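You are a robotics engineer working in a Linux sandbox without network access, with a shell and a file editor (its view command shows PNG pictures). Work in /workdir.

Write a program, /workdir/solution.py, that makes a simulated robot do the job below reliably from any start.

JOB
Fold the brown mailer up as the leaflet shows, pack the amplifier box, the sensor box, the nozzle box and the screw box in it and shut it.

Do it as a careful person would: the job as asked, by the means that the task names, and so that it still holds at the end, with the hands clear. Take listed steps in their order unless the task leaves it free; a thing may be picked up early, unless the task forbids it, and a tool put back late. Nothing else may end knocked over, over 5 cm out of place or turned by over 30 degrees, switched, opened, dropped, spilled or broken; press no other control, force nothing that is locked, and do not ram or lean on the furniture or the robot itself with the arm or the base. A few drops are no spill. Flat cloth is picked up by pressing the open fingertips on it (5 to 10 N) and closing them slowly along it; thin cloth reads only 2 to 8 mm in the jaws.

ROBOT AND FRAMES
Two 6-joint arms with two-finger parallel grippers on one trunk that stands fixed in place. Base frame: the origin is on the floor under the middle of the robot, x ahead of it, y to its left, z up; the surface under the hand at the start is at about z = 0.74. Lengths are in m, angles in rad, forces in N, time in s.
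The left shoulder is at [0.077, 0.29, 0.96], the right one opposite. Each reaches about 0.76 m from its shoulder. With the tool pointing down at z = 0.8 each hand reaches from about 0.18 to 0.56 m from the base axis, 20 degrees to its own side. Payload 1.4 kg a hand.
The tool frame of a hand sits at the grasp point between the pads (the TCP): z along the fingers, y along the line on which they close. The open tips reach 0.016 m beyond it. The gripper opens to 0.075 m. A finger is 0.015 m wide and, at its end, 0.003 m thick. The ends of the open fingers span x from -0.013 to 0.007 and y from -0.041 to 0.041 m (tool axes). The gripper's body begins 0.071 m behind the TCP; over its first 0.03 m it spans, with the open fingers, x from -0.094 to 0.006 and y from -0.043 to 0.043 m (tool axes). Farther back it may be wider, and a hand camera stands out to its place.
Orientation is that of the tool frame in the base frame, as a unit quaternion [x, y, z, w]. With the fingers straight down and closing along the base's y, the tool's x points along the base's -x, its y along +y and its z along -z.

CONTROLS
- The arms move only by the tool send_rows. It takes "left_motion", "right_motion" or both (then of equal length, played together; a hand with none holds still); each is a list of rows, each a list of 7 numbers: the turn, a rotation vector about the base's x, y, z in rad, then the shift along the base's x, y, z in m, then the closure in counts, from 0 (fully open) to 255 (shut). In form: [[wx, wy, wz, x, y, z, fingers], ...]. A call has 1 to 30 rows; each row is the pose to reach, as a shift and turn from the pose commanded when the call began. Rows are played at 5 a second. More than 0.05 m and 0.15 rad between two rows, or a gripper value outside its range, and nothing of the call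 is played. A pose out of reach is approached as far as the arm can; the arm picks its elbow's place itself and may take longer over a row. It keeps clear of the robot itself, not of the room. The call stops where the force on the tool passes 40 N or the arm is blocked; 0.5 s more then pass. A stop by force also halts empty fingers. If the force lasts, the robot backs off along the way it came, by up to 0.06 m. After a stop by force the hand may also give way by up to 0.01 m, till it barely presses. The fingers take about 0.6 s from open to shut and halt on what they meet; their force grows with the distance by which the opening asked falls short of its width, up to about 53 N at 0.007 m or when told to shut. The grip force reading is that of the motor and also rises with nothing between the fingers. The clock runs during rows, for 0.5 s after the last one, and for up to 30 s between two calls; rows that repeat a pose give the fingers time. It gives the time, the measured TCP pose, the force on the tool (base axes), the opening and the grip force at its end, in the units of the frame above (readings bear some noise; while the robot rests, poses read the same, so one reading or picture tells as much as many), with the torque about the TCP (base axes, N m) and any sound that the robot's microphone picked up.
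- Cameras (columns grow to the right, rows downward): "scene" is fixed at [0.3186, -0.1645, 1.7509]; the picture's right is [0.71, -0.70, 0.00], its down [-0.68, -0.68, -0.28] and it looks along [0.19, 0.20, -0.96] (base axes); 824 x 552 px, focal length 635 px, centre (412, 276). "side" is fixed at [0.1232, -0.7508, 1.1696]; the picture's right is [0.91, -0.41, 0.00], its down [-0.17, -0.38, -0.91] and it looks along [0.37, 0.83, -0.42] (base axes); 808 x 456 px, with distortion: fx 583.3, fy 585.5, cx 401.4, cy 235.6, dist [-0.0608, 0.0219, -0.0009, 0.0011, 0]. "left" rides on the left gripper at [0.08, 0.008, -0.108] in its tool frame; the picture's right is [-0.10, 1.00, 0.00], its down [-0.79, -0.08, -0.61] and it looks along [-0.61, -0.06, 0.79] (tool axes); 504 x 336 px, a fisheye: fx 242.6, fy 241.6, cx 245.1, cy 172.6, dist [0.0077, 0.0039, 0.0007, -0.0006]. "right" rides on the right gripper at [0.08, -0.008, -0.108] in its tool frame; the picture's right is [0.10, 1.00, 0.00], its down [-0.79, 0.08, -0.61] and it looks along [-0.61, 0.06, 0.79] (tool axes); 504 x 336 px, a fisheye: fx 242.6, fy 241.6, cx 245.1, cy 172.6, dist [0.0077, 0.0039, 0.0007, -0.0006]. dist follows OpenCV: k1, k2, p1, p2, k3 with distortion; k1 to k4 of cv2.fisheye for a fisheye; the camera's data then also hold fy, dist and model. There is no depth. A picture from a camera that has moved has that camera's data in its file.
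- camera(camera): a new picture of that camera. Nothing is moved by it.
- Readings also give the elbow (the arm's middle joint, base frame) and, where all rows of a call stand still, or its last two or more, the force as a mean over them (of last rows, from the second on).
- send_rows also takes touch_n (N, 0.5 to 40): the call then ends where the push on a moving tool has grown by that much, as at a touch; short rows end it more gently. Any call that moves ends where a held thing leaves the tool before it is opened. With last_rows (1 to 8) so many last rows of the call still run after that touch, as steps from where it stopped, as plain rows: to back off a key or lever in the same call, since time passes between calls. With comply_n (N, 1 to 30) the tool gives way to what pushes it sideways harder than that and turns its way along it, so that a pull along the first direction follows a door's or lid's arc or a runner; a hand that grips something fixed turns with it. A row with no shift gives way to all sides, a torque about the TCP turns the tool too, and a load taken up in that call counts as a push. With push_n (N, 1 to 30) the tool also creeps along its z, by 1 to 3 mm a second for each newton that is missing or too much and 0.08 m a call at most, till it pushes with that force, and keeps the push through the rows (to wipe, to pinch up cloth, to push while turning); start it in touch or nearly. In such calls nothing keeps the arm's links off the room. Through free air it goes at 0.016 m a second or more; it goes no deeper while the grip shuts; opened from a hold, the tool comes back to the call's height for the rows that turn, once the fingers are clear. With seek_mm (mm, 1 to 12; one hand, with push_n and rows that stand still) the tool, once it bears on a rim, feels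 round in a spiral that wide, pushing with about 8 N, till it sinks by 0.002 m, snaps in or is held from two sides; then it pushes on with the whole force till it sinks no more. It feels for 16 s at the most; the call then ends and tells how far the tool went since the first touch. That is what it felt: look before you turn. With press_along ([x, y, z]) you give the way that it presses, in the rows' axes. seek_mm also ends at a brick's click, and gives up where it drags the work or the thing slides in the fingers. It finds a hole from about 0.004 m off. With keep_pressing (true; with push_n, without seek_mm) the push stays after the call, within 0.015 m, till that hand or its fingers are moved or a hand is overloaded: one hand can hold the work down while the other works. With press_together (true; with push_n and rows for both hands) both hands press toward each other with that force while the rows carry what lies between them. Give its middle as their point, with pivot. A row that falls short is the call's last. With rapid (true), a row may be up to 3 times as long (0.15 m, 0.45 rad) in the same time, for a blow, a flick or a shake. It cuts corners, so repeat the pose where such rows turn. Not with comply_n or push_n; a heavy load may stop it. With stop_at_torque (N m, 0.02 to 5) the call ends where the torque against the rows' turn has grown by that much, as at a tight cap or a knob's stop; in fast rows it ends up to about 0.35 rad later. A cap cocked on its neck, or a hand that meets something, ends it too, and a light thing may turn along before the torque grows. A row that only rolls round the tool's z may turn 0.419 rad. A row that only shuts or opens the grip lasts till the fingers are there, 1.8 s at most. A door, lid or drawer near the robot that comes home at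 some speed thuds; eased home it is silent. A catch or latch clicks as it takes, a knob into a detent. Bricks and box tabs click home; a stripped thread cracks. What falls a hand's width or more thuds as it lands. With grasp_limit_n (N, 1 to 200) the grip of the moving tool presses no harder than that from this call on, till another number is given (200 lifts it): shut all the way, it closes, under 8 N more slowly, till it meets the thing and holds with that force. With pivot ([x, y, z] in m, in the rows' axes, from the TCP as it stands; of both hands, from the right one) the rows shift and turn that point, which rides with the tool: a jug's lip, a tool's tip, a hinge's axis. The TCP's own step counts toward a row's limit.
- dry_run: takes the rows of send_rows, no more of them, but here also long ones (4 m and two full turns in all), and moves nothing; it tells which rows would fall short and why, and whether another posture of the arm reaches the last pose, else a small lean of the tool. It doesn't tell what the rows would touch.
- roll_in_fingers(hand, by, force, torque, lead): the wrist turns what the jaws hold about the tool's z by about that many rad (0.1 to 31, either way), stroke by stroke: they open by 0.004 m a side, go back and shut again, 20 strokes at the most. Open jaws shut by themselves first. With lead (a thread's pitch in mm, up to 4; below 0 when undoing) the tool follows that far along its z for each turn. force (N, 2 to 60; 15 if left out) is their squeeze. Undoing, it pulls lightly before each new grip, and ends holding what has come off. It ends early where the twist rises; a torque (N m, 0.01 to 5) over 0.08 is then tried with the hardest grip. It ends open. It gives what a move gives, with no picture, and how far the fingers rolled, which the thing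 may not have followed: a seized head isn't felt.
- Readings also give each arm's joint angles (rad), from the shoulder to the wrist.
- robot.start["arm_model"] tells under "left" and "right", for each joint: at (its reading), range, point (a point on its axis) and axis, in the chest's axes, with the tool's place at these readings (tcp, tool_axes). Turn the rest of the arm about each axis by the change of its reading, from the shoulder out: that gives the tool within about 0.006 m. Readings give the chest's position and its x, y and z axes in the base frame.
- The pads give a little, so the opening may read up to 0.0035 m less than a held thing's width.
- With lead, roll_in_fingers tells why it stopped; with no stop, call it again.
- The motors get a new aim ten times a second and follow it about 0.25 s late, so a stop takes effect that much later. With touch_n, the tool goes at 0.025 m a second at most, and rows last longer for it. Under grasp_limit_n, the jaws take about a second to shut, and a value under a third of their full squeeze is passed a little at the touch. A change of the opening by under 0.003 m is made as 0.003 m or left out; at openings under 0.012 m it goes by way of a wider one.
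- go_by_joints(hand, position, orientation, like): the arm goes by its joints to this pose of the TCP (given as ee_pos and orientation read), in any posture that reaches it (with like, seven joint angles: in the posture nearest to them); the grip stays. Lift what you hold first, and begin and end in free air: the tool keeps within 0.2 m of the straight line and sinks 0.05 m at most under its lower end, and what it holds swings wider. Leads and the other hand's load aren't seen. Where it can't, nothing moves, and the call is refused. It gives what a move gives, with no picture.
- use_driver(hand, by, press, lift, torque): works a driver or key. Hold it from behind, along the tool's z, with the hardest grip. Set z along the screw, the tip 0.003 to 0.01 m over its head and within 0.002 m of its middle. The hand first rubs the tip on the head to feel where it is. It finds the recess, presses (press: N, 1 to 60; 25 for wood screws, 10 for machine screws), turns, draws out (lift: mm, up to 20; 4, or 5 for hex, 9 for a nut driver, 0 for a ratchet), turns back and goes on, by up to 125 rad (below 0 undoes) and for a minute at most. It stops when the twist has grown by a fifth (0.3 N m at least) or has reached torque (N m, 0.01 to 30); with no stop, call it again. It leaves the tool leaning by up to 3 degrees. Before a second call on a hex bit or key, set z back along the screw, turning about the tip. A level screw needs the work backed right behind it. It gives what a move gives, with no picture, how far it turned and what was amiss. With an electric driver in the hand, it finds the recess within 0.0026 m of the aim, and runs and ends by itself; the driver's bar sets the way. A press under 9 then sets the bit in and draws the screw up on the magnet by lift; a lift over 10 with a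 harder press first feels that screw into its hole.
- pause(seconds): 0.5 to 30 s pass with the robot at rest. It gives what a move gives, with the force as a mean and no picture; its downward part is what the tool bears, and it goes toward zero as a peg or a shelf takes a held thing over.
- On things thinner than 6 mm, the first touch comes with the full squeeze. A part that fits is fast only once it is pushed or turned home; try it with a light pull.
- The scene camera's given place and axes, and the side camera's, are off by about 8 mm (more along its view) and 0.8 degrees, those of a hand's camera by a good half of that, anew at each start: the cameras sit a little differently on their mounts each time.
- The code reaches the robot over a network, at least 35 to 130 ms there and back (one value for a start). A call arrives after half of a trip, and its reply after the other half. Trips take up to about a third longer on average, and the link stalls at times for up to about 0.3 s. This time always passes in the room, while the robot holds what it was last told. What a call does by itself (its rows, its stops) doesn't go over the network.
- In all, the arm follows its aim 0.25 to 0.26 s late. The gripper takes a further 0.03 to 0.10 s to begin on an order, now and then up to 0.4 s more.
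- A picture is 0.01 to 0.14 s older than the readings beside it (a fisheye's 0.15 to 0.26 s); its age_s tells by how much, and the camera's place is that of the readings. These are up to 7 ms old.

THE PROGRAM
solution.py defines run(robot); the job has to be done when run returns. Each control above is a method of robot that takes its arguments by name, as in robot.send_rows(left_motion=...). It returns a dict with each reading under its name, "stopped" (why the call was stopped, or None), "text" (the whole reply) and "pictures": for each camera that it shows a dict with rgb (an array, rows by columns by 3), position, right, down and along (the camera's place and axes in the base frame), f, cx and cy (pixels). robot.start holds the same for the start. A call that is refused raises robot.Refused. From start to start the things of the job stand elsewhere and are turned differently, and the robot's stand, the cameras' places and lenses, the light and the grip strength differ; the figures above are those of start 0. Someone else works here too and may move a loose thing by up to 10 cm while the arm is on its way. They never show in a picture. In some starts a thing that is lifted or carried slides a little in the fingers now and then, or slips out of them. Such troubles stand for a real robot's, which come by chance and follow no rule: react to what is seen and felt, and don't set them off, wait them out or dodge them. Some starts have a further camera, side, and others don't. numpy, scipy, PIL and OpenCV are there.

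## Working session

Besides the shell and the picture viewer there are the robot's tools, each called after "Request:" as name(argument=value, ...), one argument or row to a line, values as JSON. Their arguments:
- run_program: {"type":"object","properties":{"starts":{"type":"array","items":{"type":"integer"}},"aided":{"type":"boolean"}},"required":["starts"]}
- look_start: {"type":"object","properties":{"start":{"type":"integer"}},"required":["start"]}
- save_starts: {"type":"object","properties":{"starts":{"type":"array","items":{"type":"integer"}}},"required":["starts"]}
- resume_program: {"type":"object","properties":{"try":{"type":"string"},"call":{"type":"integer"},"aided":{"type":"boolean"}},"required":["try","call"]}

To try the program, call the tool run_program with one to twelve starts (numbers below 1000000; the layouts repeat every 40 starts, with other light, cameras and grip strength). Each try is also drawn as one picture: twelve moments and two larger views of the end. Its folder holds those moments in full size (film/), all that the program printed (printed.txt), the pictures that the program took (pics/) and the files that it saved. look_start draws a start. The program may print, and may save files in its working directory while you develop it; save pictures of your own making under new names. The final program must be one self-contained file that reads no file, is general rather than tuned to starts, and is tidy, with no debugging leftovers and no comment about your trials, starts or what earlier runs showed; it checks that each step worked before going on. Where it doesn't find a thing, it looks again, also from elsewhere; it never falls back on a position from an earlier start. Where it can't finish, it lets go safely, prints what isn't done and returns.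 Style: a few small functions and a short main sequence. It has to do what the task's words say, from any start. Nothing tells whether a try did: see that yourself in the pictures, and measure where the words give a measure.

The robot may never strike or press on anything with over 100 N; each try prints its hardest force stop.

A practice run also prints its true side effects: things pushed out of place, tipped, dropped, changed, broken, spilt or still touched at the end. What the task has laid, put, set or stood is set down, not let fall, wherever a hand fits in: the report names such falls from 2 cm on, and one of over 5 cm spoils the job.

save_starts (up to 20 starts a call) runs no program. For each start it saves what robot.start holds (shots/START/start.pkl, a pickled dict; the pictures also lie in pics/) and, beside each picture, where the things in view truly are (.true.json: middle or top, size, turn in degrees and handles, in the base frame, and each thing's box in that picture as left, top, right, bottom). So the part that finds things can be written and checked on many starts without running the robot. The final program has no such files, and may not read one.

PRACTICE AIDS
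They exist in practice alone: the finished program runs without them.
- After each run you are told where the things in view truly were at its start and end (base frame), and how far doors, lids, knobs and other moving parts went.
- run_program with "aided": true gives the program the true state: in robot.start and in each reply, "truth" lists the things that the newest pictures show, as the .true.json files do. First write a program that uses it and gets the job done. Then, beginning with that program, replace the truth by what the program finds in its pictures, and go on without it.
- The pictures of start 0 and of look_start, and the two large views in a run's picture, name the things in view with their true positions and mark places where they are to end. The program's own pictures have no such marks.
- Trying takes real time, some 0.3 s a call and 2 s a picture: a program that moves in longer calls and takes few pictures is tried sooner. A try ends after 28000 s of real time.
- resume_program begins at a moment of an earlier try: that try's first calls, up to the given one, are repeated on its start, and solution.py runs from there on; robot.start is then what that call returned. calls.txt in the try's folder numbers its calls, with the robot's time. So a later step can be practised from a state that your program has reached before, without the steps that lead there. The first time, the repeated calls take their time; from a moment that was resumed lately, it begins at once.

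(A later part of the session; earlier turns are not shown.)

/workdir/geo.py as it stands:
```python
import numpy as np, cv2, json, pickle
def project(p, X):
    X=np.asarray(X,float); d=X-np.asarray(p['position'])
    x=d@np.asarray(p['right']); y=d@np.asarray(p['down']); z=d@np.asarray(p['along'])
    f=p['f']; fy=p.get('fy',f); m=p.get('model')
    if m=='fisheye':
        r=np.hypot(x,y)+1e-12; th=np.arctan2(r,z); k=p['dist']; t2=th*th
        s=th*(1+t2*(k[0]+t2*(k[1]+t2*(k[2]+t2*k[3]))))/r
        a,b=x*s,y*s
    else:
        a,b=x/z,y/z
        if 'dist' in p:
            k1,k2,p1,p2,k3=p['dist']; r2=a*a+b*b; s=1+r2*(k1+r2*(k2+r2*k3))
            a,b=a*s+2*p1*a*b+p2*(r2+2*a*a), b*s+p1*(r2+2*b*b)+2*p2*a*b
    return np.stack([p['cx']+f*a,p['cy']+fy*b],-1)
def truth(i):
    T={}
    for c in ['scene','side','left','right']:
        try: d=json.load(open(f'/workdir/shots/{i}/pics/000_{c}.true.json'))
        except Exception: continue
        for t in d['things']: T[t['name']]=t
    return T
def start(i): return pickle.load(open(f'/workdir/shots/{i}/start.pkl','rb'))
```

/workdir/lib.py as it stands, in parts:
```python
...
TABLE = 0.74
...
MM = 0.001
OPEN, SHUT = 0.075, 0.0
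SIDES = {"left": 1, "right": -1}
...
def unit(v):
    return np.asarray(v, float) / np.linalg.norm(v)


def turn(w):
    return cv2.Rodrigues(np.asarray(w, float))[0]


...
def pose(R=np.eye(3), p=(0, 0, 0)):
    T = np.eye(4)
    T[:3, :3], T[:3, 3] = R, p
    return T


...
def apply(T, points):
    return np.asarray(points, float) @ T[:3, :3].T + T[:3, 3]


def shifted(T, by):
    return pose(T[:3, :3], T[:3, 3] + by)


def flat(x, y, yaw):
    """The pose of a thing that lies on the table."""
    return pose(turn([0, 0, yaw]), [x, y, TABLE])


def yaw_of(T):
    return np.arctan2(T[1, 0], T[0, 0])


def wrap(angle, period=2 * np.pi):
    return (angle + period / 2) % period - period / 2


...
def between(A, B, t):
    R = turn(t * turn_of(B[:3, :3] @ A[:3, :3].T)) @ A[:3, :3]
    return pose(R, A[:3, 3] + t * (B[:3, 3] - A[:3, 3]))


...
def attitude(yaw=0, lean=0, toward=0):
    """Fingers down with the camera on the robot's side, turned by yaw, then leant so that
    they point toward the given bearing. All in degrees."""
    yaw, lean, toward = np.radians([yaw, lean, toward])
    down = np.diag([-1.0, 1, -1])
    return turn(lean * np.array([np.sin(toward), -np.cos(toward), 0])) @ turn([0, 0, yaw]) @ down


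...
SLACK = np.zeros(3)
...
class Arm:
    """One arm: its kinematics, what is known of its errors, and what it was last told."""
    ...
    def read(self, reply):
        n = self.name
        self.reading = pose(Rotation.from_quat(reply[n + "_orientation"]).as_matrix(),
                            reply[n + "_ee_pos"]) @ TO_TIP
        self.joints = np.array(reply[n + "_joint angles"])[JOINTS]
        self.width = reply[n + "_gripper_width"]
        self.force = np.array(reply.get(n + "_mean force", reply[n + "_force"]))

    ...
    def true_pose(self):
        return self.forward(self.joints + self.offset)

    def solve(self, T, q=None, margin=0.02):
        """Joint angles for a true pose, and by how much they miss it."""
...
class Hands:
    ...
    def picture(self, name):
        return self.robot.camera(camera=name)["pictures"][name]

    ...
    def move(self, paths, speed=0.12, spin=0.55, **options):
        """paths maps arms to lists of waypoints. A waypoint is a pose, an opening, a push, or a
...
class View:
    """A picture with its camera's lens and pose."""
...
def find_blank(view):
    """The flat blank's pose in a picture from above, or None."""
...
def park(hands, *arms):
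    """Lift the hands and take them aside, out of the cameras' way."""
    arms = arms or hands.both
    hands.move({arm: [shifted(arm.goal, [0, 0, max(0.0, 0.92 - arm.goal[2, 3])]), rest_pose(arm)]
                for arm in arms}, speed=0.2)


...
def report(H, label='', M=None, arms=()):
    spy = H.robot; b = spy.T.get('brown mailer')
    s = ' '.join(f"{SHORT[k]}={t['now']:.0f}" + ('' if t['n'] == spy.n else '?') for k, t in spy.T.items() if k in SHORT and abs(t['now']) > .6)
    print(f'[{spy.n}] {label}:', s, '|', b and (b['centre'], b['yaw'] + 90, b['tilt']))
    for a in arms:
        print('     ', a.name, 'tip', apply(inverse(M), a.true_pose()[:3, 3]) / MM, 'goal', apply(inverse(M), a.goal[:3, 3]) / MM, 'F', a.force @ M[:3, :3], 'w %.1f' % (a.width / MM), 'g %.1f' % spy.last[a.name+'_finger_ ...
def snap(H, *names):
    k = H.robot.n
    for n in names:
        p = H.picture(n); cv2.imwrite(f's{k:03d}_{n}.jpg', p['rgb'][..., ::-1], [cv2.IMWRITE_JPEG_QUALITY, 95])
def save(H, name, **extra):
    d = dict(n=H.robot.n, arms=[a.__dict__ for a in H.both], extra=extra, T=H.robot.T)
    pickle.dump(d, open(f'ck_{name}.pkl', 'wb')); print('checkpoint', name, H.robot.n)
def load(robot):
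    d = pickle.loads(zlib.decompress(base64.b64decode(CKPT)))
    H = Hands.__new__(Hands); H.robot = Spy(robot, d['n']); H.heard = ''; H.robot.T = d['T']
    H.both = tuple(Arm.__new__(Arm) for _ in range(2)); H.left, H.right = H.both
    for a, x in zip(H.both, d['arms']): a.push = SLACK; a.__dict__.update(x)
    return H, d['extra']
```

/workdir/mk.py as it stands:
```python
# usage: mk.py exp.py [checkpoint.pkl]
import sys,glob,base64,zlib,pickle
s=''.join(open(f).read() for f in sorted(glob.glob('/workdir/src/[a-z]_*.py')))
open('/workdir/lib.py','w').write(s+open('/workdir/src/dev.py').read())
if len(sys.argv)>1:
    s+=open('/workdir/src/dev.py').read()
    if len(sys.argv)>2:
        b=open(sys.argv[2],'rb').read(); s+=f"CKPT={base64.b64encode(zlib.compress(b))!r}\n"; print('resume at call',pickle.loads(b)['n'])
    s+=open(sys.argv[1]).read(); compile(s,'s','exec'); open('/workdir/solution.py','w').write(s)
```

Request:
resume_program(
  try="007_start8",
  call=45,
  aided=true,
)

```text
start 8: the program ran to its end; ended at 48 s after 8 calls; force stops 0; side effects: none; picture: runs/028_start8/film.png
truly, at the start (base frame, m): brown mailer middle [0.401, 0.007, 0.741], turned -88.0 degrees; amplifier box middle [0.462, 0.265, 0.749], turned 133.0 degrees; brown mailer inside top [0.405, 0.007, 0.743], turned -88.0 degrees; sensor box middle [0.324, 0.325, 0.749], turned 123.0 degrees; nozzle box middle [0.532, -0.334, 0.749], turned -128.0 degrees; screw box middle [0.513, -0.239, 0.749], turned -66.0 degrees; brown mailer left front ear middle [0.315, 0.118, 0.741], turned to -0.0 degrees (shut 90.0, open 0.0); brown mailer left wall top middle [0.396, 0.162, 0.741], turned to 0.0 degrees (shut 90.0, open 0.0); brown mailer left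 inner wall middle [0.395, 0.194, 0.741], turned to 0.0 degrees (shut 90.0, open 0.0); brown mailer left outer wall middle [0.397, 0.13, 0.741], turned to -0.0 degrees (shut 90.0, open 0.0); brown mailer front wall middle [0.318, 0.005, 0.741], turned to 0.0 degrees (shut 90.0, open 0.0); brown mailer left back ear middle [0.479, 0.123, 0.741], turned to 0.0 degrees (shut 90.0, open 0.0); brown mailer back wall middle [0.484, 0.01, 0.741], turned to -0.0 degrees (shut 90.0, open 0.0); blue t-shirt middle [0.478, -0.602, 0.73], its own corners (two of the hem, then the upper outer ends) [[0.555, -0.418, 0.722], [0.627, -0.493, 0.722], [0.454, -0.602, 0.733], [0.508, -0.618, 0.729]], the middle of its top edge [0.684, -0.715, 0.732], 29% lying open; brown mailer right front ear middle [0.322, -0.109, 0.741], turned to -0.0 degrees (shut 90.0, open 0.0); brown mailer left lid wing middle [0.562, 0.115, 0.741], turned to 0.0 degrees (shut 90.0, open 0.0)
truly, at the end (base frame, m): brown mailer middle [0.404, 0.011, 0.742], turned -89.0 degrees; amplifier box middle [0.462, 0.265, 0.749], turned 133.0 degrees; brown mailer inside top [0.408, 0.011, 0.743], turned -89.0 degrees; sensor box middle [0.324, 0.325, 0.749], turned 123.0 degrees; nozzle box middle [0.532, -0.334, 0.749], turned -128.0 degrees; screw box middle [0.513, -0.239, 0.749], turned -66.0 degrees; brown mailer left inner wall middle [0.401, 0.196, 0.75], turned to 19.1 degrees (shut 90.0, open 0.0); brown mailer right inner wall middle [0.408, -0.174, 0.751], turned to 19.9 degrees (shut 90.0, open 0.0); brown mailer left wall top middle [0.401, 0.165, 0.742], turned to -0.8 degrees (shut 90.0, open 0.0); blue t-shirt middle [0.478, -0.602, 0.73], its own corners (two of the hem, then the upper outer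 ends) [[0.555, -0.418, 0.722], [0.627, -0.493, 0.722], [0.454, -0.602, 0.733], [0.508, -0.618, 0.729]], the middle of its top edge [0.684, -0.715, 0.732], 29% lying open; brown mailer left front ear middle [0.32, 0.123, 0.742], turned to 0.0 degrees (shut 90.0, open 0.0); brown mailer left outer wall middle [0.402, 0.133, 0.742], turned to 0.0 degrees (shut 90.0, open 0.0); brown mailer right wall top middle [0.408, -0.144, 0.742], turned to -0.5 degrees (shut 90.0, open 0.0); brown mailer right front ear middle [0.325, -0.105, 0.742], turned to 0.0 degrees (shut 90.0, open 0.0); brown mailer right outer wall middle [0.407, -0.112, 0.742], turned to 0.0 degrees (shut 90.0, open 0.0); brown mailer left back ear middle [0.484, 0.126, 0.742], turned to 0.0 degrees (shut 90.0, open 0.0)
truly, parts that move: brown mailer left front ear turns from 90 (shut) to 0 (open) degrees: -0 at the start, -0 to -0 on the way, 0 at the end; brown mailer left wall top turns from 90 (shut) to 0 (open) degrees: 0 at the start, -0.8 to 11.2 on the way, -0.8 at the end; brown mailer left inner wall turns from 90 (shut) to 0 (open) degrees: 0 at the start, 0 to 46.6 on the way, 19.1 at the end; brown mailer left outer wall turns from 90 (shut) to 0 (open) degrees: -0 at the start, -0.1 to 1.1 on the way, 0 at the end; brown mailer front wall turns from 90 (shut) to 0 (open) degrees: 0 at the start, 0 to 0 on the way, 0 at the end; brown mailer left back ear turns from 90 (shut) to 0 (open) degrees: 0 at the start, 0 to 0 on the way, 0 at the end; brown mailer back wall turns from 90 (shut) to 0 (open) degrees: -0 at the start, -0 to -0 on the way, -0 at the end; brown mailer right front ear turns from 90 (shut) to 0 (open) degrees: -0 at the start, -0 to -0 on the way, 0 at the end
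[47] squeeze: Lo=1 | ([0.405, 0.005, 0.742], 2.0, 0)
      left tip [  0.6 169.8   3.6] goal [  0.  177.2   3.9] F [-7.3 14.   1.6] w 75.0 g 0.5 rot 1.2
      right tip [  -1.1 -173.6    3.1] goal [   0.  -177.2    3.9] F [ -7.1 -14.9   0.7] w 75.0 g 0.3 rot 0.9
[48] arc: Lt=11 Li=47 Ri=48 Rt=10 | ([0.404, 0.006, 0.741], 2.0, 0)
      left tip [ -0.  147.3  47.4] goal [  0.  138.9  60.8] F [-1.6  7.   4.8] w 75.0 g 0.2 rot 2.4
      right tip [  -2.9 -148.5   47.2] goal [   0.  -138.9   60.8] F [-0.9 -7.3  4.8] w 75.0 g 0.6 rot 3.2
[53] end: Lt=-1 Li=19 Ri=20 | ([0.404, 0.011, 0.742], 1.0, 0)
```

```bash
cd /workdir
cat planviews.py; python3 planviews.py 1 2 3 5 6 7 9 10 11 12 13 17
```

```text
from lib import *
import geo,sys
def planview(i,cell=.0028):
    s=geo.start(i); v=View(s['pictures']['scene']); T=geo.truth(i)
    xs,ys=np.arange(.95,.05,-cell),np.arange(.65,-.65,-cell)
    im=v.plan(v.rgb,xs,ys)[...,::-1].copy()
    for x in np.arange(.2,.9,.1): r=int((xs[0]-x)/cell); im[r,::6]=(0,255,0)
    for y in np.arange(-.6,.61,.2): c=int((ys[0]-y)/cell); im[::6,c]=(0,255,0)
    cv2.putText(im,str(i),(5,20),0,.7,(0,255,255),2)
    return im
ims=[planview(i) for i in map(int,sys.argv[1:])]
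cv2.imwrite('v/m.png',np.vstack([np.hstack(ims[k:k+4]) for k in range(0,len(ims),4)]))
```

View /workdir/v/m.png

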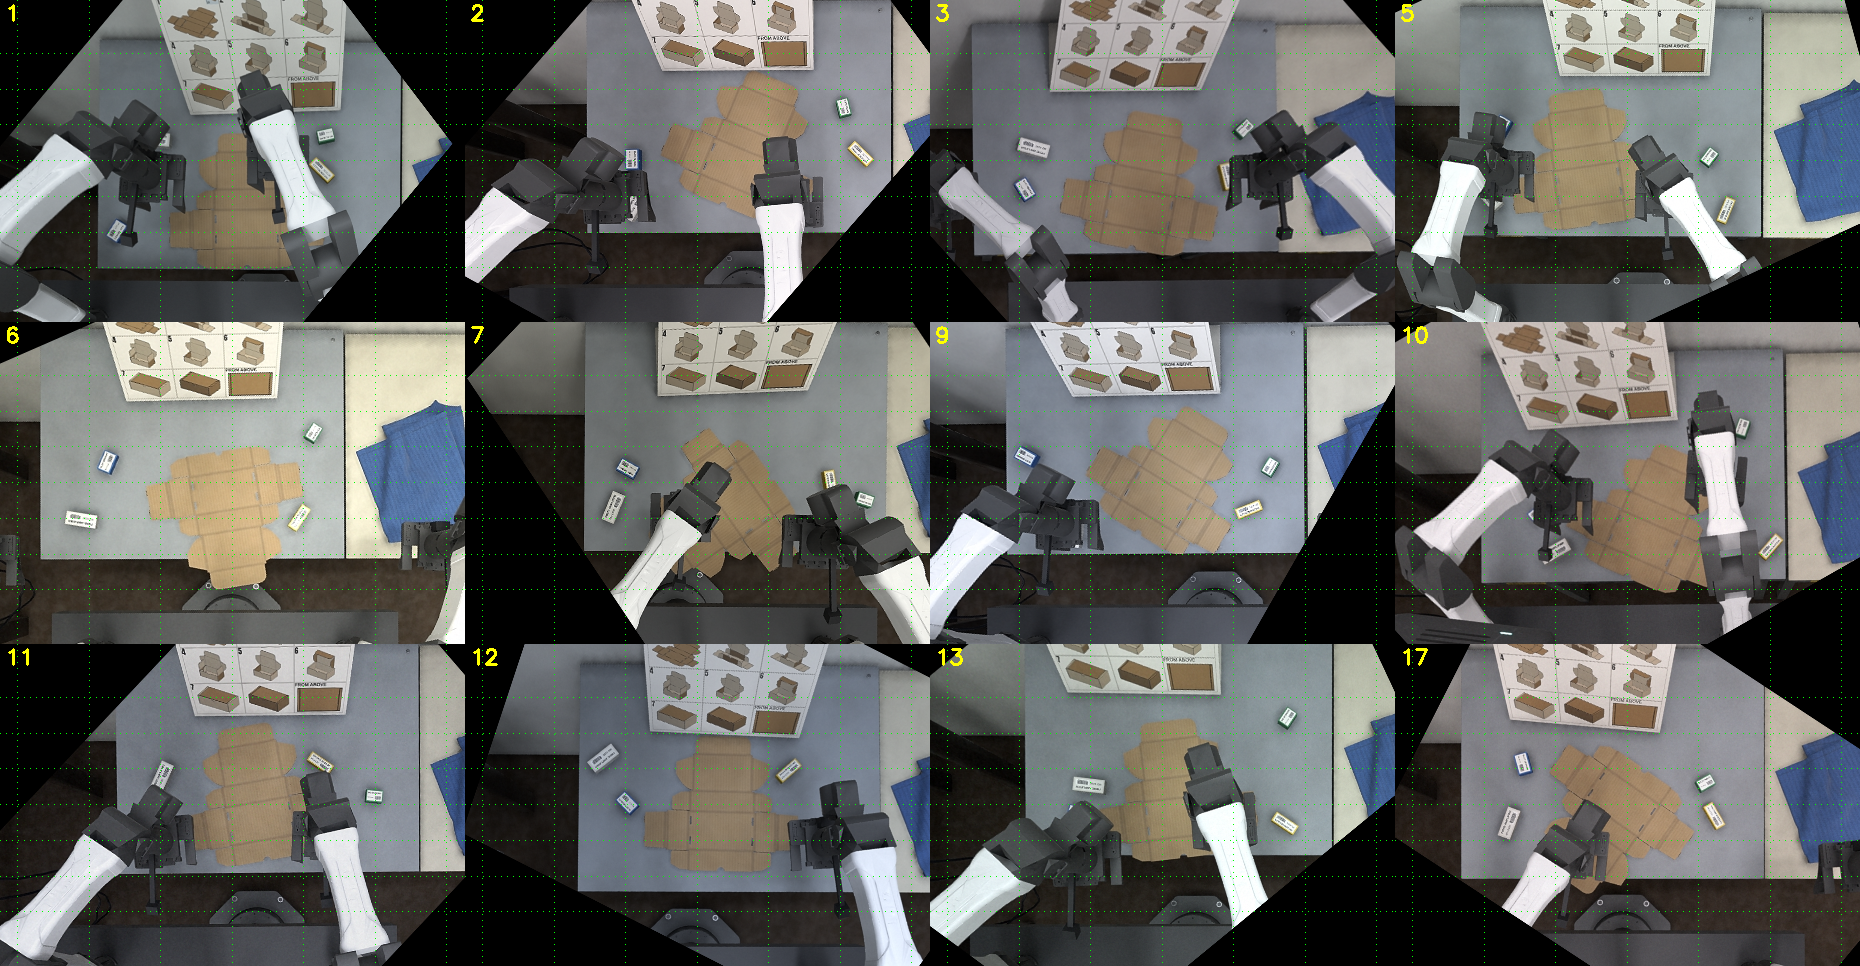

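```bash
cd /workdir; cat > t.py <<'E'
from lib import *
import geo
np.set_printoptions(precision=3)
s=geo.start(0)
A={n:Arm(n,s) for n in SIDES}
def best(a,x,y,yaws):
    for lean in (0,10,20,30,40,50,60):
        for yw in yaws:
            yw=np.degrees(wrap(np.radians(yw)))
            T=pose(attitude(yw,lean,yw),[x,y,TABLE+.006])
            q0=a.home.copy(); 
            q,e=a.solve(T,q0,margin=.05)
            q2,e2=a.solve(shifted(T,[0,0,.04]),q,margin=.05)
            if max(e,e2)<1e-3: return lean,round(yw)
    return None
for i in range(30):
    T=geo.truth(i); out=[]
    for n in ('amplifier','sensor','nozzle','screw'):
        t=T.get(n+' box')
        if not t: out.append('   -   '); continue
        x,y,_=t['centre']; a=A['left' if y>T['brown mailer']['centre'][1] else 'right']
        yw=t['yaw']; ys=[yw,yw+180] if n in('amplifier','nozzle') else [yw,yw+90,yw+180,yw+270]
        out.append(f"{n[:3]}({x:.2f},{y:+.2f}) r{np.hypot(x-.077,y-.29*a.side):.2f} {best(a,x,y,ys)}")
    print(i,' | '.join(out))
print(T['sensor box'] if 'sensor box' in T else T['amplifier box'])
E
python3 t.py
```

```text
0 amp(0.58,+0.29) r0.50 (10, 9) | sen(0.47,+0.34) r0.40 (0, 78) | noz(0.48,-0.35) r0.40 (0, 4) | scr(0.61,-0.19) r0.54 (20, 20)
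1 amp(0.56,+0.21) r0.49 (0, -94) | sen(0.30,+0.31) r0.23 (0, -122) | noz(0.48,-0.26) r0.40 (0, 46) | scr(0.57,-0.27) r0.50 (0, 103)
2 amp(0.38,+0.18) r0.32 (0, -30) | sen(0.50,+0.18) r0.44 (0, -89) | noz(0.52,-0.44) r0.46 (0, 46) | scr(0.64,-0.40) r0.58 (30, 14)
3 amp(0.54,+0.35) r0.47 (0, 74) | sen(0.43,+0.38) r0.36 (0, -59) | noz(0.46,-0.18) r0.39 (0, 13) | scr(0.59,-0.23) r0.51 (10, -46)
4 amp(0.44,+0.39) r0.38 (0, -56) | sen(0.29,+0.25) r0.21 (0, -76) | noz(0.38,-0.32) r0.31 (0, -42) | scr(0.40,-0.25) r0.32 (0, 8)
5 amp(0.41,+0.38) r0.34 (0, 44) | sen(0.60,+0.35) r0.53 (20, -29) | noz(0.37,-0.28) r0.29 (0, -22) | scr(0.52,-0.23) r0.45 (0, -37)
6 amp(0.41,+0.40) r0.35 (0, 81) | sen(0.57,+0.33) r0.49 (0, 67) | noz(0.41,-0.20) r0.35 (0, -34) | scr(0.65,-0.24) r0.57 (30, -32)
7 amp(0.42,+0.24) r0.35 (0, -22) | sen(0.53,+0.20) r0.46 (0, 61) | noz(0.49,-0.36) r0.42 (0, 10) | scr(0.45,-0.46) r0.41 (0, 72)
8 amp(0.46,+0.27) r0.39 (0, -47) | sen(0.32,+0.33) r0.25 (0, 123) | noz(0.53,-0.33) r0.46 (0, 52) | scr(0.51,-0.24) r0.44 (0, -66)
9 amp(0.36,+0.27) r0.29 (0, -6) | sen(0.57,+0.40) r0.51 (10, 61) | noz(0.42,-0.23) r0.35 (0, 111) | scr(0.54,-0.28) r0.46 (0, -32)
10 amp(0.33,+0.21) r0.27 (0, -61) | sen(0.44,+0.25) r0.36 (0, -51) | noz(0.34,-0.39) r0.28 (0, -42) | scr(0.67,-0.31) r0.59 (30, -19)
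11 amp(0.57,+0.19) r0.50 (10, -25) | sen(0.36,+0.18) r0.30 (0, 18) | noz(0.60,-0.25) r0.53 (20, 55) | scr(0.51,-0.40) r0.45 (0, -96)
12 amp(0.67,+0.25) r0.59 (40, -51) | sen(0.55,+0.18) r0.48 (0, 45) | noz(0.64,-0.27) r0.56 (30, -49) | scr(0.49,-0.42) r0.44 (0, -109)
13 amp(0.54,+0.19) r0.47 (0, 83) | sen(0.46,+0.23) r0.38 (0, -108) | noz(0.43,-0.35) r0.36 (0, 56) | scr(0.72,-0.35) r0.65 (50, -34)
14 amp(0.32,+0.39) r0.26 (0, 3) | sen(0.57,+0.32) r0.49 (10, -44) | noz(0.46,-0.14) r0.42 (0, 46) | scr(0.51,-0.27) r0.44 (0, -97)
15 amp(0.39,+0.35) r0.32 (0, 49) | sen(0.47,+0.25) r0.40 (0, -64) | noz(0.29,-0.28) r0.21 (0, 79) | scr(0.48,-0.28) r0.40 (0, 57)
16 amp(0.33,+0.23) r0.26 (0, 2) | sen(0.47,+0.24) r0.40 (0, -111) | noz(0.43,-0.29) r0.36 (0, -19) | scr(0.55,-0.28) r0.48 (0, -51)
17 amp(0.45,+0.33) r0.38 (0, -20) | sen(0.62,+0.29) r0.54 (20, 16) | noz(0.47,-0.24) r0.40 (0, 30) | scr(0.56,-0.21) r0.49 (0, -61)
18 amp(0.38,+0.28) r0.30 (0, -98) | sen(0.62,+0.23) r0.55 (20, 14) | noz(0.35,-0.32) r0.28 (0, -38) | scr(0.49,-0.32) r0.42 (0, 90)
19 amp(0.29,+0.34) r0.22 (0, 79) | sen(0.48,+0.35) r0.41 (0, -40) | noz(0.28,-0.26) r0.20 (0, -103) | scr(0.35,-0.30) r0.28 (0, 90)
20 amp(0.56,+0.27) r0.48 (10, 36) | sen(0.54,+0.16) r0.48 (0, 38) | noz(0.39,-0.35) r0.32 (0, -21) | scr(0.63,-0.29) r0.55 (20, -24)
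21 amp(0.40,+0.16) r0.35 (0, -117) | sen(0.42,+0.27) r0.34 (0, 11) | noz(0.37,-0.37) r0.30 (0, 30) | scr(0.50,-0.41) r0.44 (0, -96)
22 amp(0.35,+0.20) r0.28 (0, -38) | sen(0.60,+0.26) r0.53 (0, -123) | noz(0.63,-0.28) r0.55 (20, 5) | scr(0.45,-0.26) r0.37 (0, 99)
23 amp(0.56,+0.39) r0.49 (0, -68) | sen(0.42,+0.44) r0.37 (0, -51) | noz(0.57,-0.14) r0.52 None | scr(0.36,-0.12) r0.33 (0, -75)
24 amp(0.46,+0.26) r0.39 (0, -95) | sen(0.38,+0.30) r0.30 (0, 23) | noz(0.58,-0.25) r0.51 (10, 12) | scr(0.61,-0.12) r0.56 (30, -3)
25 amp(0.29,+0.36) r0.22 (0, -65) | sen(0.42,+0.32) r0.35 (0, 30) | noz(0.36,-0.27) r0.29 (0, -90) | scr(0.56,-0.18) r0.49 (10, -36)
26 amp(0.42,+0.33) r0.35 (0, 9) | sen(0.61,+0.27) r0.53 (20, -55) | noz(0.44,-0.20) r0.38 (0, 24) | scr(0.62,-0.34) r0.55 (20, 24)
27 amp(0.41,+0.31) r0.34 (0, -62) | sen(0.55,+0.32) r0.48 (0, 78) | noz(0.41,-0.19) r0.35 (0, 59) | scr(0.68,-0.16) r0.61 (40, 29)
28 amp(0.34,+0.30) r0.26 (0, -33) | sen(0.58,+0.18) r0.51 (0, -117) | noz(0.57,-0.16) r0.51 (0, 106) | scr(0.52,-0.30) r0.44 (0, -109)
29 amp(0.30,+0.16) r0.26 (0, -79) | sen(0.49,+0.14) r0.44 (0, -124) | noz(0.49,-0.40) r0.43 (0, -128) | scr(0.30,-0.31) r0.22 (0, -103)
{'name': 'sensor box', 'centre': [0.487, 0.143, 0.749], 'size': [0.056, 0.038, 0.018], 'yaw': -124.0, 'tilt': 0, 'foot_top_z': [0.74, 0.758], 'box': [409, 173, 434, 202]}
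```

```bash
cd /workdir
cat > src/g_fold.py <<'E'
# ---------------------------------------------------------------- folding

def at(frame, x, y, z, yaw=0, lean=0, toward=0, pad=0.0):
    """A hand's pose in a frame, in mm and degrees. With pad, the place is that of the point so
    far along the closing line, as a rule one fingertip."""
    return frame @ pose(attitude(yaw, lean, toward), MM * np.array([x, y, z])) @ pose(p=[0, -pad * MM, 0])


def along(frame, *force):
    return frame[:3, :3] @ np.array(force, float)


def polar(radius, degrees):
    return radius * np.cos(np.radians(degrees)), radius * np.sin(np.radians(degrees))


def turned(frame, degrees):
    return frame @ pose(turn([0, 0, np.radians(degrees)]))


def squeeze_up(hands, frame, panels, x, force, angle):
    """Raise two opposite flat panels: a pad pushes on each one's edge and carries it round its
    crease. panels maps each arm to the crease's distance from the frame, the panel's width
    and by how much the push has to miss the crease."""
    paths = {}
    for arm, (crease, width, miss) in panels.items():
        def edge(degrees, out=0, up=0):
            y, z = polar(width, degrees)
            return at(frame, x, arm.side * (crease + y + out), z + up, 0, 6, -90 * arm.side, 37.5 * arm.side)

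        def push(degrees):
            inward, down = polar(force, max(degrees - miss, 0.3 * degrees))
            return along(frame, 0, -arm.side * inward, -down)

        paths[arm] = [(edge(0, 6, 40), OPEN), edge(0, 6), along(frame, 0, 0, -2),
                      (edge(0, -1), along(frame, 0, -6 * arm.side, -2)), (edge(0, -3), push(0))]
        paths[arm] += [(edge(a, -3), push(a)) for a in range(10, angle + 1, 10)]
        paths[arm] += [(edge(angle - 15, 2, 3), SLACK), edge(angle - 15, 30, 10), edge(angle - 15, 30, 40)]
    hands.move({arm: path[:1] for arm, path in paths.items()}, speed=0.2)
    hands.move({arm: path[1:] for arm, path in paths.items()}, speed=0.07)


def drag(hands, arm, grip, places, force=6):
    """Press both open fingertips on the mailer's floor and take it through these places."""
    first, last = places[0] @ grip, places[-1] @ grip
    hands.move({arm: [(shifted(first, [0, 0, 0.08]), OPEN)]}, speed=0.2)
    hands.move({arm: [first, np.array([0, 0, -force]), *(place @ grip for place in places[1:]),
                      SLACK, shifted(last, [0, 0, 0.08])]}, speed=0.08, spin=0.4)
E
cat > exp.py <<'E'
def run(robot):
    H,X=load(robot); L,R=H.both; M=X['M']; cam=[v for k,v in X.items() if k!='M'][0]; print(X.keys())
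    G=flat(.41,.05,-np.pi/2)
    drag(H,L,at(np.eye(4),0,0,3,30),[between(M,G,t) for t in np.linspace(0,1,8)])
    park(H,L); v=View(H.picture('scene'),cam); M=find_blank(v); report(H,'turned'); print(M[:2,3]/MM,np.degrees(yaw_of(M)))
    save(H,'A',M=M,cam=cam)
    W=turned(M,90)
    squeeze_up(H,W,{L:(54,57.7,15),R:(217,53,13)},-25,16,70)
    park(H); snap(H,'scene','side'); report(H,'lifted')
E
python3 mk.py exp.py runs/007_start8/ck_cal.pkl
```

```text
resume at call 45
```

Request:
resume_program(
  try="007_start8",
  call=45,
  aided=true,
)

```text
start 8: the program ran to its end; ended at 62 s after 10 calls; force stops 0; side effects: parcel front is still touched; parcel back is still touched; picture: runs/029_start8/film.png
truly, at the start (base frame, m): brown mailer middle [0.401, 0.007, 0.741], turned -88.0 degrees; amplifier box middle [0.462, 0.265, 0.749], turned 133.0 degrees; brown mailer inside top [0.405, 0.007, 0.743], turned -88.0 degrees; sensor box middle [0.324, 0.325, 0.749], turned 123.0 degrees; nozzle box middle [0.532, -0.334, 0.749], turned -128.0 degrees; screw box middle [0.513, -0.239, 0.749], turned -66.0 degrees; brown mailer left front ear middle [0.315, 0.118, 0.741], turned to -0.0 degrees (shut 90.0, open 0.0); brown mailer left wall top middle [0.396, 0.162, 0.741], turned to 0.0 degrees (shut 90.0, open 0.0); brown mailer left inner wall middle [0.395, 0.194, 0.741], turned to 0.0 degrees (shut 90.0, open 0.0); brown mailer left outer wall middle [0.397, 0.13, 0.741], turned to -0.0 degrees (shut 90.0, open 0.0); brown mailer front wall middle [0.318, 0.005, 0.741], turned to 0.0 degrees (shut 90.0, open 0.0); brown mailer left back ear middle [0.479, 0.123, 0.741], turned to 0.0 degrees (shut 90.0, open 0.0); brown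 mailer back wall middle [0.484, 0.01, 0.741], turned to -0.0 degrees (shut 90.0, open 0.0); blue t-shirt middle [0.478, -0.602, 0.73], its own corners (two of the hem, then the upper outer ends) [[0.555, -0.418, 0.722], [0.627, -0.493, 0.722], [0.454, -0.602, 0.733], [0.508, -0.618, 0.729]], the middle of its top edge [0.684, -0.715, 0.732], 29% lying open; brown mailer right front ear middle [0.322, -0.109, 0.741], turned to -0.0 degrees (shut 90.0, open 0.0); brown mailer left lid wing middle [0.562, 0.115, 0.741], turned to 0.0 degrees (shut 90.0, open 0.0)
truly, at the end (base frame, m): brown mailer middle [0.436, 0.015, 0.742], turned -95.0 degrees; amplifier box middle [0.467, 0.268, 0.749], turned 142.0 degrees; brown mailer inside top [0.44, 0.014, 0.744], turned -95.0 degrees; sensor box middle [0.324, 0.325, 0.749], turned 123.0 degrees; nozzle box middle [0.532, -0.334, 0.749], turned -128.0 degrees; screw box middle [0.513, -0.239, 0.749], turned -66.0 degrees; brown mailer front wall middle [0.353, 0.022, 0.743], turned to 0.0 degrees (shut 90.0, open 0.0); brown mailer right back ear middle [0.507, -0.106, 0.742], turned to 0.5 degrees (shut 90.0, open 0.0); brown mailer back wall middle [0.519, 0.007, 0.741], turned to 0.7 degrees (shut 90.0, open 0.0); brown mailer right lid wing middle [0.591, -0.103, 0.742], turned to 0.4 degrees (shut 90.0, open 0.0); brown mailer lid middle [0.6, 0.0, 0.742], turned to 0.1 degrees (shut 90.0, open 0.0); brown mailer right front ear middle [0.344, -0.091, 0.743], turned to 0.0 degrees (shut 90.0, open 0.0); brown mailer right outer wall middle [0.425, -0.107, 0.742], turned to 0.2 degrees (shut 90.0, open 0.0); brown mailer left front ear middle [0.365, 0.135, 0.743], turned to 0.0 degrees (shut 90.0, open 0.0); brown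 mailer right wall top middle [0.422, -0.14, 0.742], turned to -0.0 degrees (shut 90.0, open 0.0); brown mailer tuck flap middle [0.677, -0.007, 0.742], turned to 0.0 degrees (shut 90.0, open 0.0)
truly, parts that move: brown mailer left front ear turns from 90 (shut) to 0 (open) degrees: -0 at the start, -0 to -0 on the way, 0 at the end; brown mailer left wall top turns from 90 (shut) to 0 (open) degrees: 0 at the start, 0 to 0 on the way, -0 at the end; brown mailer left inner wall turns from 90 (shut) to 0 (open) degrees: 0 at the start, 0 to 0 on the way, -0 at the end; brown mailer left outer wall turns from 90 (shut) to 0 (open) degrees: -0 at the start, -0 to -0 on the way, 0 at the end; brown mailer front wall turns from 90 (shut) to 0 (open) degrees: 0 at the start, 0 to 0.1 on the way, 0 at the end; brown mailer left back ear turns from 90 (shut) to 0 (open) degrees: 0 at the start, 0 to 0 on the way, 0 at the end; brown mailer back wall turns from 90 (shut) to 0 (open) degrees: -0 at the start, -0 to 0.7 on the way, 0.7 at the end; brown mailer right front ear turns from 90 (shut) to 0 (open) degrees: -0 at the start, -0 to -0 on the way, 0 at the end
dict_keys(['M', 'cam'])
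[50] turned:  | ([0.413, 0.016, 0.741], -3.0, 0)
[410.   18.5] -1.7472470222227778
checkpoint A 50
  TXT 52 ['left hand out of reach, approached as far as the arm can: row 8 (row 8: the arm would meet the other arm; short by 0.004 m and 0.017 rad)']
  TXT 53 ['left hand out of reach, approached as far as the arm can: row 1 (row 1: the arm would meet the other arm; short by 0.022 m and 0.0 rad)', 'right hand out of reach, approached as far as the arm can: row 1 (row 1: the arm would meet the other arm; short by 0.008 m and 0.0 rad)']
[55] lifted: B=1 | ([0.436, 0.015, 0.742], -5.0, 1)
```

View /workdir/runs/029_start8/film.png

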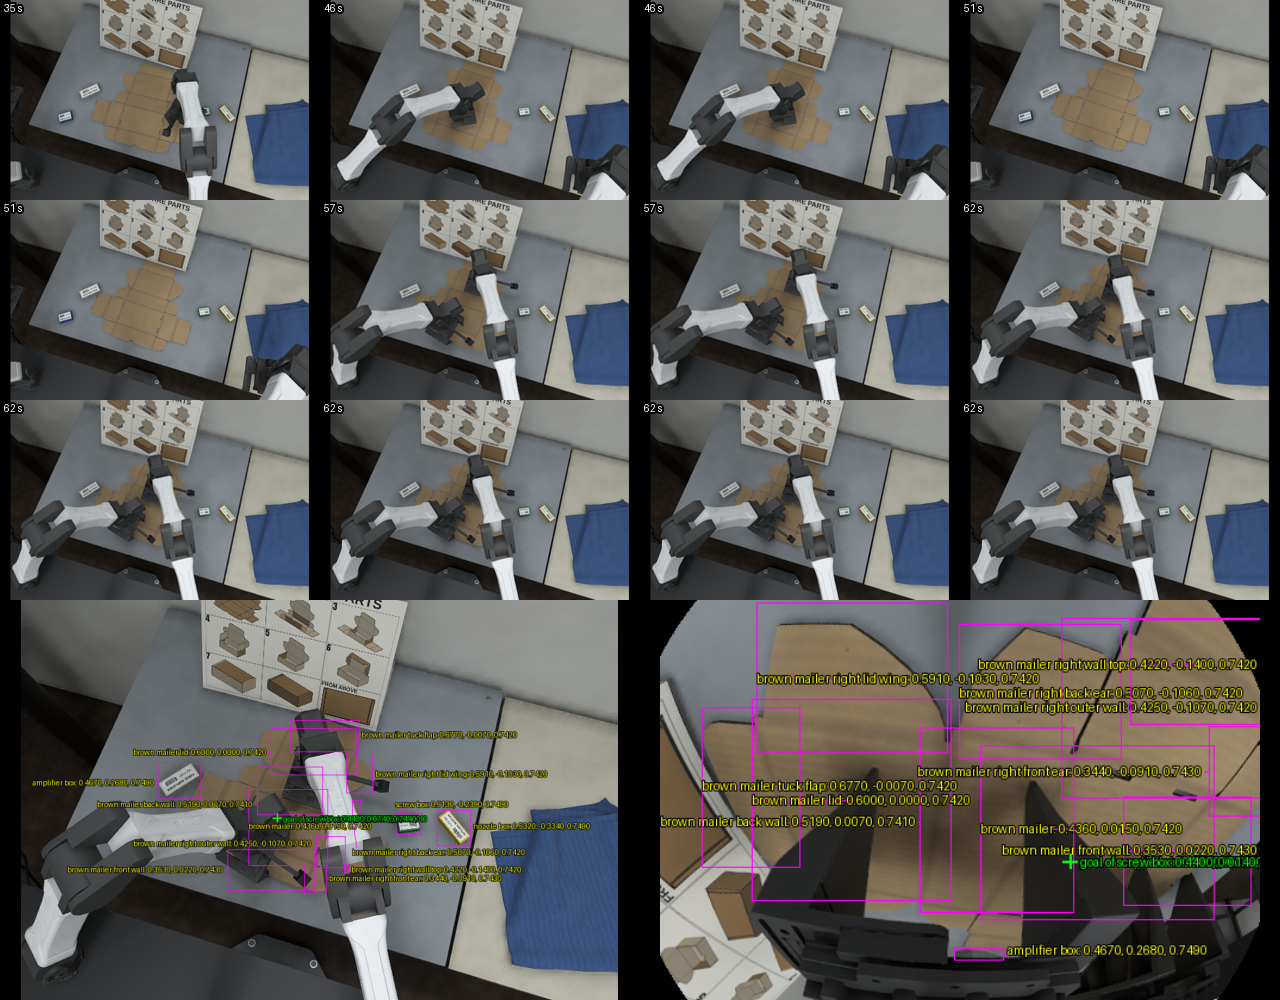

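```bash
cd /workdir; cat > exp.py <<'E'
def run(robot):
    H,X=load(robot); L,R=H.both; M=X['M']; cam=X['cam']
    def c():
        H.picture('left'); b=H.robot.T['brown mailer']; return np.array([*(np.array(b['centre'][:2])/MM),b['yaw']])
    k=1
    for name,op,att,N in (('shut v',SHUT,(0,0,0),10),('open v',OPEN,(0,0,0),6),('open v',OPEN,(0,0,0),15),('open fwd20',OPEN,(0,20,0),6),('open fwd20',OPEN,(0,20,0),15),('open back15',OPEN,(0,15,180),10),('shut side20',SHUT,(0,20,-90),10),('shut fwd20',SHUT,(0,20,0),10)):
        P=lambda y,z: at(M,0,y,z,*att)
        H.move({L:[(P(30-15*k,30),op)]},speed=.2); a=c()
        H.move({L:[P(30-15*k,3),along(M,0,0,-N)]},speed=.08); t0=L.true_pose()[:3,3]
        H.move({L:[P(30+15*k,3)]},speed=.06); t1=L.true_pose()[:3,3]; f=L.force
        H.move({L:[SLACK,P(30+15*k,30)]},speed=.1)
        print(name,N,'tip',(t1-t0)/MM,'blank',c()-a,'F',f); k=-k
E
python3 mk.py exp.py runs/007_start8/ck_cal.pkl
```

```text
resume at call 45
```

Request:
resume_program(
  try="007_start8",
  call=45,
  aided=true,
)

```text
start 8: the program ran to its end; ended at 84 s after 48 calls; force stops 1, the hardest at 40 N; side effects: none; picture: runs/030_start8/film.png
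truly, at the start (base frame, m): brown mailer middle [0.401, 0.007, 0.741], turned -88.0 degrees; amplifier box middle [0.462, 0.265, 0.749], turned 133.0 degrees; brown mailer inside top [0.405, 0.007, 0.743], turned -88.0 degrees; sensor box middle [0.324, 0.325, 0.749], turned 123.0 degrees; nozzle box middle [0.532, -0.334, 0.749], turned -128.0 degrees; screw box middle [0.513, -0.239, 0.749], turned -66.0 degrees; brown mailer left front ear middle [0.315, 0.118, 0.741], turned to -0.0 degrees (shut 90.0, open 0.0); brown mailer left wall top middle [0.396, 0.162, 0.741], turned to 0.0 degrees (shut 90.0, open 0.0); brown mailer left inner wall middle [0.395, 0.194, 0.741], turned to 0.0 degrees (shut 90.0, open 0.0); brown mailer left outer wall middle [0.397, 0.13, 0.741], turned to -0.0 degrees (shut 90.0, open 0.0); brown mailer front wall middle [0.318, 0.005, 0.741], turned to 0.0 degrees (shut 90.0, open 0.0); brown mailer left back ear middle [0.479, 0.123, 0.741], turned to 0.0 degrees (shut 90.0, open 0.0); brown mailer back wall middle [0.484, 0.01, 0.741], turned to -0.0 degrees (shut 90.0, open 0.0); blue t-shirt middle [0.478, -0.602, 0.73], its own corners (two of the hem, then the upper outer ends) [[0.555, -0.418, 0.722], [0.627, -0.493, 0.722], [0.454, -0.602, 0.733], [0.508, -0.618, 0.729]], the middle of its top edge [0.684, -0.715, 0.732], 29% lying open; brown mailer right front ear middle [0.322, -0.109, 0.741], turned to -0.0 degrees (shut 90.0, open 0.0); brown mailer left lid wing middle [0.562, 0.115, 0.741], turned to 0.0 degrees (shut 90.0, open 0.0)
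truly, at the end (base frame, m): brown mailer middle [0.399, 0.005, 0.742], turned -89.0 degrees; amplifier box middle [0.462, 0.265, 0.749], turned 133.0 degrees; brown mailer inside top [0.403, 0.005, 0.743], turned -89.0 degrees; sensor box middle [0.324, 0.325, 0.749], turned 123.0 degrees; nozzle box middle [0.532, -0.334, 0.749], turned -128.0 degrees; screw box middle [0.513, -0.239, 0.749], turned -66.0 degrees; brown mailer front wall middle [0.317, 0.003, 0.742], turned to 0.3 degrees (shut 90.0, open 0.0); brown mailer back wall middle [0.482, 0.007, 0.742], turned to 0.0 degrees (shut 90.0, open 0.0); brown mailer left outer wall middle [0.397, 0.127, 0.742], turned to 0.2 degrees (shut 90.0, open 0.0); brown mailer left front ear middle [0.315, 0.116, 0.742], turned to 0.0 degrees (shut 90.0, open 0.0); brown mailer left back ear middle [0.478, 0.12, 0.742], turned to 0.2 degrees (shut 90.0, open 0.0); brown mailer left wall top middle [0.396, 0.16, 0.742], turned to 0.0 degrees (shut 90.0, open 0.0); brown mailer right outer wall middle [0.402, -0.118, 0.742], turned to 0.0 degrees (shut 90.0, open 0.0); brown mailer right front ear middle [0.32, -0.111, 0.742], turned to 0.0 degrees (shut 90.0, open 0.0); brown mailer right back ear middle [0.483, -0.107, 0.742], turned to 0.2 degrees (shut 90.0, open 0.0); brown mailer left inner wall middle [0.395, 0.191, 0.742], turned to 0.0 degrees (shut 90.0, open 0.0)
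truly, parts that move: brown mailer left front ear turns from 90 (shut) to 0 (open) degrees: -0 at the start, -0 to -0 on the way, 0 at the end; brown mailer left wall top turns from 90 (shut) to 0 (open) degrees: 0 at the start, 0 to 0 on the way, 0 at the end; brown mailer left inner wall turns from 90 (shut) to 0 (open) degrees: 0 at the start, 0 to 0 on the way, 0 at the end; brown mailer left outer wall turns from 90 (shut) to 0 (open) degrees: -0 at the start, -0 to 0.2 on the way, 0.2 at the end; brown mailer front wall turns from 90 (shut) to 0 (open) degrees: 0 at the start, 0 to 0.3 on the way, 0.3 at the end; brown mailer left back ear turns from 90 (shut) to 0 (open) degrees: 0 at the start, 0 to 0.2 on the way, 0.2 at the end; brown mailer back wall turns from 90 (shut) to 0 (open) degrees: -0 at the start, -0 to 0.1 on the way, 0 at the end; brown mailer right front ear turns from 90 (shut) to 0 (open) degrees: -0 at the start, -0 to -0 on the way, 0 at the end
shut v 10 tip [ 0.9 10.1  0.7] blank [ 0. 10. -1.] F [ 4.8 -6.6  6.3]
open v 6 tip [ -1.2 -18.9   1. ] blank [  0. -12.   1.] F [-6.7  7.9  7. ]
  STOP 60 send_rows stopped in row 4 (left hand): the force on the tool passed its limit at 40 N (the readings are from after the stop); the commanded pose is now the measured one
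  TXT 60 ['stopped in row 4 (left hand): the force on the tool passed its limit at 40 N (the readings are from after the stop); the commanded pose is now the measured one']
open v 15 tip [-3.5 25.9  0.6] blank [-1.  3. -1.] F [ 7.9 -6.6 -1.8]
open fwd20 6 tip [ -0.3 -10.7   2.5] blank [ 1. -7.  1.] F [-1.4  6.4  7.4]
open fwd20 15 tip [-0.6  4.4  3.2] blank [ 1.  7. -1.] F [ 1.8 -8.7 11.7]
open back15 10 tip [ -0.9 -14.6   1.4] blank [ -2. -13.   1.] F [-7.1  9.   9.7]
shut side20 10 tip [-0.5 16.1  1.3] blank [-1. 13. -1.] F [-0.7 -3.5  7.7]
shut fwd20 10 tip [ 0.5 -2.8  0.7] blank [ 0. -3.  0.] F [-3.4  7.3 14.2]
```

```bash
cd /workdir
python3 - <<'E'
s=open('/workdir/src/g_fold.py').read()
s=s[:s.index('def drag(')]+'''def drag(hands, tips, places, force=5):
    """Press each hand's shut fingers on a point of the mailer and take it through these places.
    tips maps each arm to its point, in mm, and its attitude in the base frame."""
    paths = {}
    for arm, (point, R) in tips.items():
        track = [pose(R, apply(place, MM * np.r_[point, 3])) for place in places]
        down = np.array([0, 0, -force])
        paths[arm] = [(shifted(track[0], [0, 0, 0.08]), SHUT), shifted(track[0], [0, 0, 0.005]), track[0], down]
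        paths[arm] += [(B, down + 0.55 * force * unit(B[:3, 3] - A[:3, 3])) for A, B in zip(track, track[1:])]
        paths[arm] += [track[-1], down, SLACK, shifted(track[-1], [0, 0, 0.08])]
    hands.move({arm: path[:1] for arm, path in paths.items()}, speed=0.2)
    hands.move({arm: path[1:] for arm, path in paths.items()}, speed=0.08)
'''
open('/workdir/src/g_fold.py','w').write(s)
E
cat > exp.py <<'E'
def run(robot):
    H,X=load(robot); L,R=H.both; M=X['M']; cam=X['cam']
    G=flat(.43,.05,-np.pi/2)
    drag(H,{L:((-80,72),attitude(-20,25,-40)),R:((80,-72),attitude(20,25,40))},[between(M,G,t) for t in np.linspace(0,1,10)])
    park(H); v=View(H.picture('scene'),cam); M=find_blank(v); report(H,'turned'); print(M[:2,3]/MM,np.degrees(yaw_of(M)))
    save(H,'A',M=M,cam=cam)
    if abs(np.degrees(yaw_of(M))+90)>20: return
    W=turned(M,90)
    squeeze_up(H,W,{L:(54,57.7,15),R:(217,53,13)},-25,16,70)
    park(H); snap(H,'scene','side'); report(H,'lifted')
E
python3 mk.py exp.py runs/007_start8/ck_cal.pkl
```

```text
resume at call 45
```

Request:
resume_program(
  try="007_start8",
  call=45,
  aided=true,
)

```text
start 8: the program ran to its end; ended at 51 s after 5 calls; force stops 0; side effects: none; picture: runs/031_start8/film.png
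truly, at the start (base frame, m): brown mailer middle [0.401, 0.007, 0.741], turned -88.0 degrees; amplifier box middle [0.462, 0.265, 0.749], turned 133.0 degrees; brown mailer inside top [0.405, 0.007, 0.743], turned -88.0 degrees; sensor box middle [0.324, 0.325, 0.749], turned 123.0 degrees; nozzle box middle [0.532, -0.334, 0.749], turned -128.0 degrees; screw box middle [0.513, -0.239, 0.749], turned -66.0 degrees; brown mailer left front ear middle [0.315, 0.118, 0.741], turned to -0.0 degrees (shut 90.0, open 0.0); brown mailer left wall top middle [0.396, 0.162, 0.741], turned to 0.0 degrees (shut 90.0, open 0.0); brown mailer left inner wall middle [0.395, 0.194, 0.741], turned to 0.0 degrees (shut 90.0, open 0.0); brown mailer left outer wall middle [0.397, 0.13, 0.741], turned to -0.0 degrees (shut 90.0, open 0.0); brown mailer front wall middle [0.318, 0.005, 0.741], turned to 0.0 degrees (shut 90.0, open 0.0); brown mailer left back ear middle [0.479, 0.123, 0.741], turned to 0.0 degrees (shut 90.0, open 0.0); brown mailer back wall middle [0.484, 0.01, 0.741], turned to -0.0 degrees (shut 90.0, open 0.0); blue t-shirt middle [0.478, -0.602, 0.73], its own corners (two of the hem, then the upper outer ends) [[0.555, -0.418, 0.722], [0.627, -0.493, 0.722], [0.454, -0.602, 0.733], [0.508, -0.618, 0.729]], the middle of its top edge [0.684, -0.715, 0.732], 29% lying open; brown mailer right front ear middle [0.322, -0.109, 0.741], turned to -0.0 degrees (shut 90.0, open 0.0); brown mailer left lid wing middle [0.562, 0.115, 0.741], turned to 0.0 degrees (shut 90.0, open 0.0)
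truly, at the end (base frame, m): brown mailer middle [0.414, 0.044, 0.742], turned -153.0 degrees; amplifier box middle [0.464, 0.267, 0.749], turned 137.0 degrees; brown mailer inside top [0.416, 0.04, 0.743], turned -153.0 degrees; sensor box middle [0.324, 0.325, 0.749], turned 123.0 degrees; nozzle box middle [0.532, -0.334, 0.749], turned -128.0 degrees; screw box middle [0.506, -0.249, 0.749], turned -48.0 degrees; blue t-shirt middle [0.478, -0.602, 0.73], its own corners (two of the hem, then the upper outer ends) [[0.555, -0.418, 0.722], [0.627, -0.493, 0.722], [0.454, -0.602, 0.733], [0.508, -0.618, 0.729]], the middle of its top edge [0.684, -0.715, 0.732], 29% lying open; brown mailer right lid wing middle [0.396, -0.15, 0.742], turned to 0.1 degrees (shut 90.0, open 0.0); brown mailer front wall middle [0.377, 0.118, 0.742], turned to 0.1 degrees (shut 90.0, open 0.0); brown mailer left front ear middle [0.479, 0.168, 0.742], turned to 0.1 degrees (shut 90.0, open 0.0); brown mailer right front ear middle [0.276, 0.066, 0.742], turned to 0.1 degrees (shut 90.0, open 0.0); brown mailer right back ear middle [0.35, -0.08, 0.742], turned to 0.1 degrees (shut 90.0, open 0.0); spare lead coupler middle [0.238, 0.848, 0.807], turned 0.0 degrees; brown mailer tuck flap middle [0.523, -0.173, 0.741], turned to 0.0 degrees (shut 90.0, open 0.0)
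truly, parts that move: brown mailer left front ear turns from 90 (shut) to 0 (open) degrees: -0 at the start, -0 to 0.1 on the way, 0.1 at the end; brown mailer left wall top turns from 90 (shut) to 0 (open) degrees: 0 at the start, 0 to 0.1 on the way, 0.1 at the end; brown mailer left inner wall turns from 90 (shut) to 0 (open) degrees: 0 at the start, 0 to 0 on the way, 0 at the end; brown mailer left outer wall turns from 90 (shut) to 0 (open) degrees: -0 at the start, -0 to -0 on the way, -0 at the end; brown mailer front wall turns from 90 (shut) to 0 (open) degrees: 0 at the start, 0 to 0.1 on the way, 0.1 at the end; brown mailer left back ear turns from 90 (shut) to 0 (open) degrees: 0 at the start, 0 to 0 on the way, 0 at the end; brown mailer back wall turns from 90 (shut) to 0 (open) degrees: -0 at the start, -0 to -0 on the way, 0 at the end; brown mailer right front ear turns from 90 (shut) to 0 (open) degrees: -0 at the start, -0 to 0.1 on the way, 0.1 at the end
[50] turned:  | ([0.414, 0.044, 0.742], -63.0, 0)
[410.9  46.5] -62.40110614180046
checkpoint A 50
```

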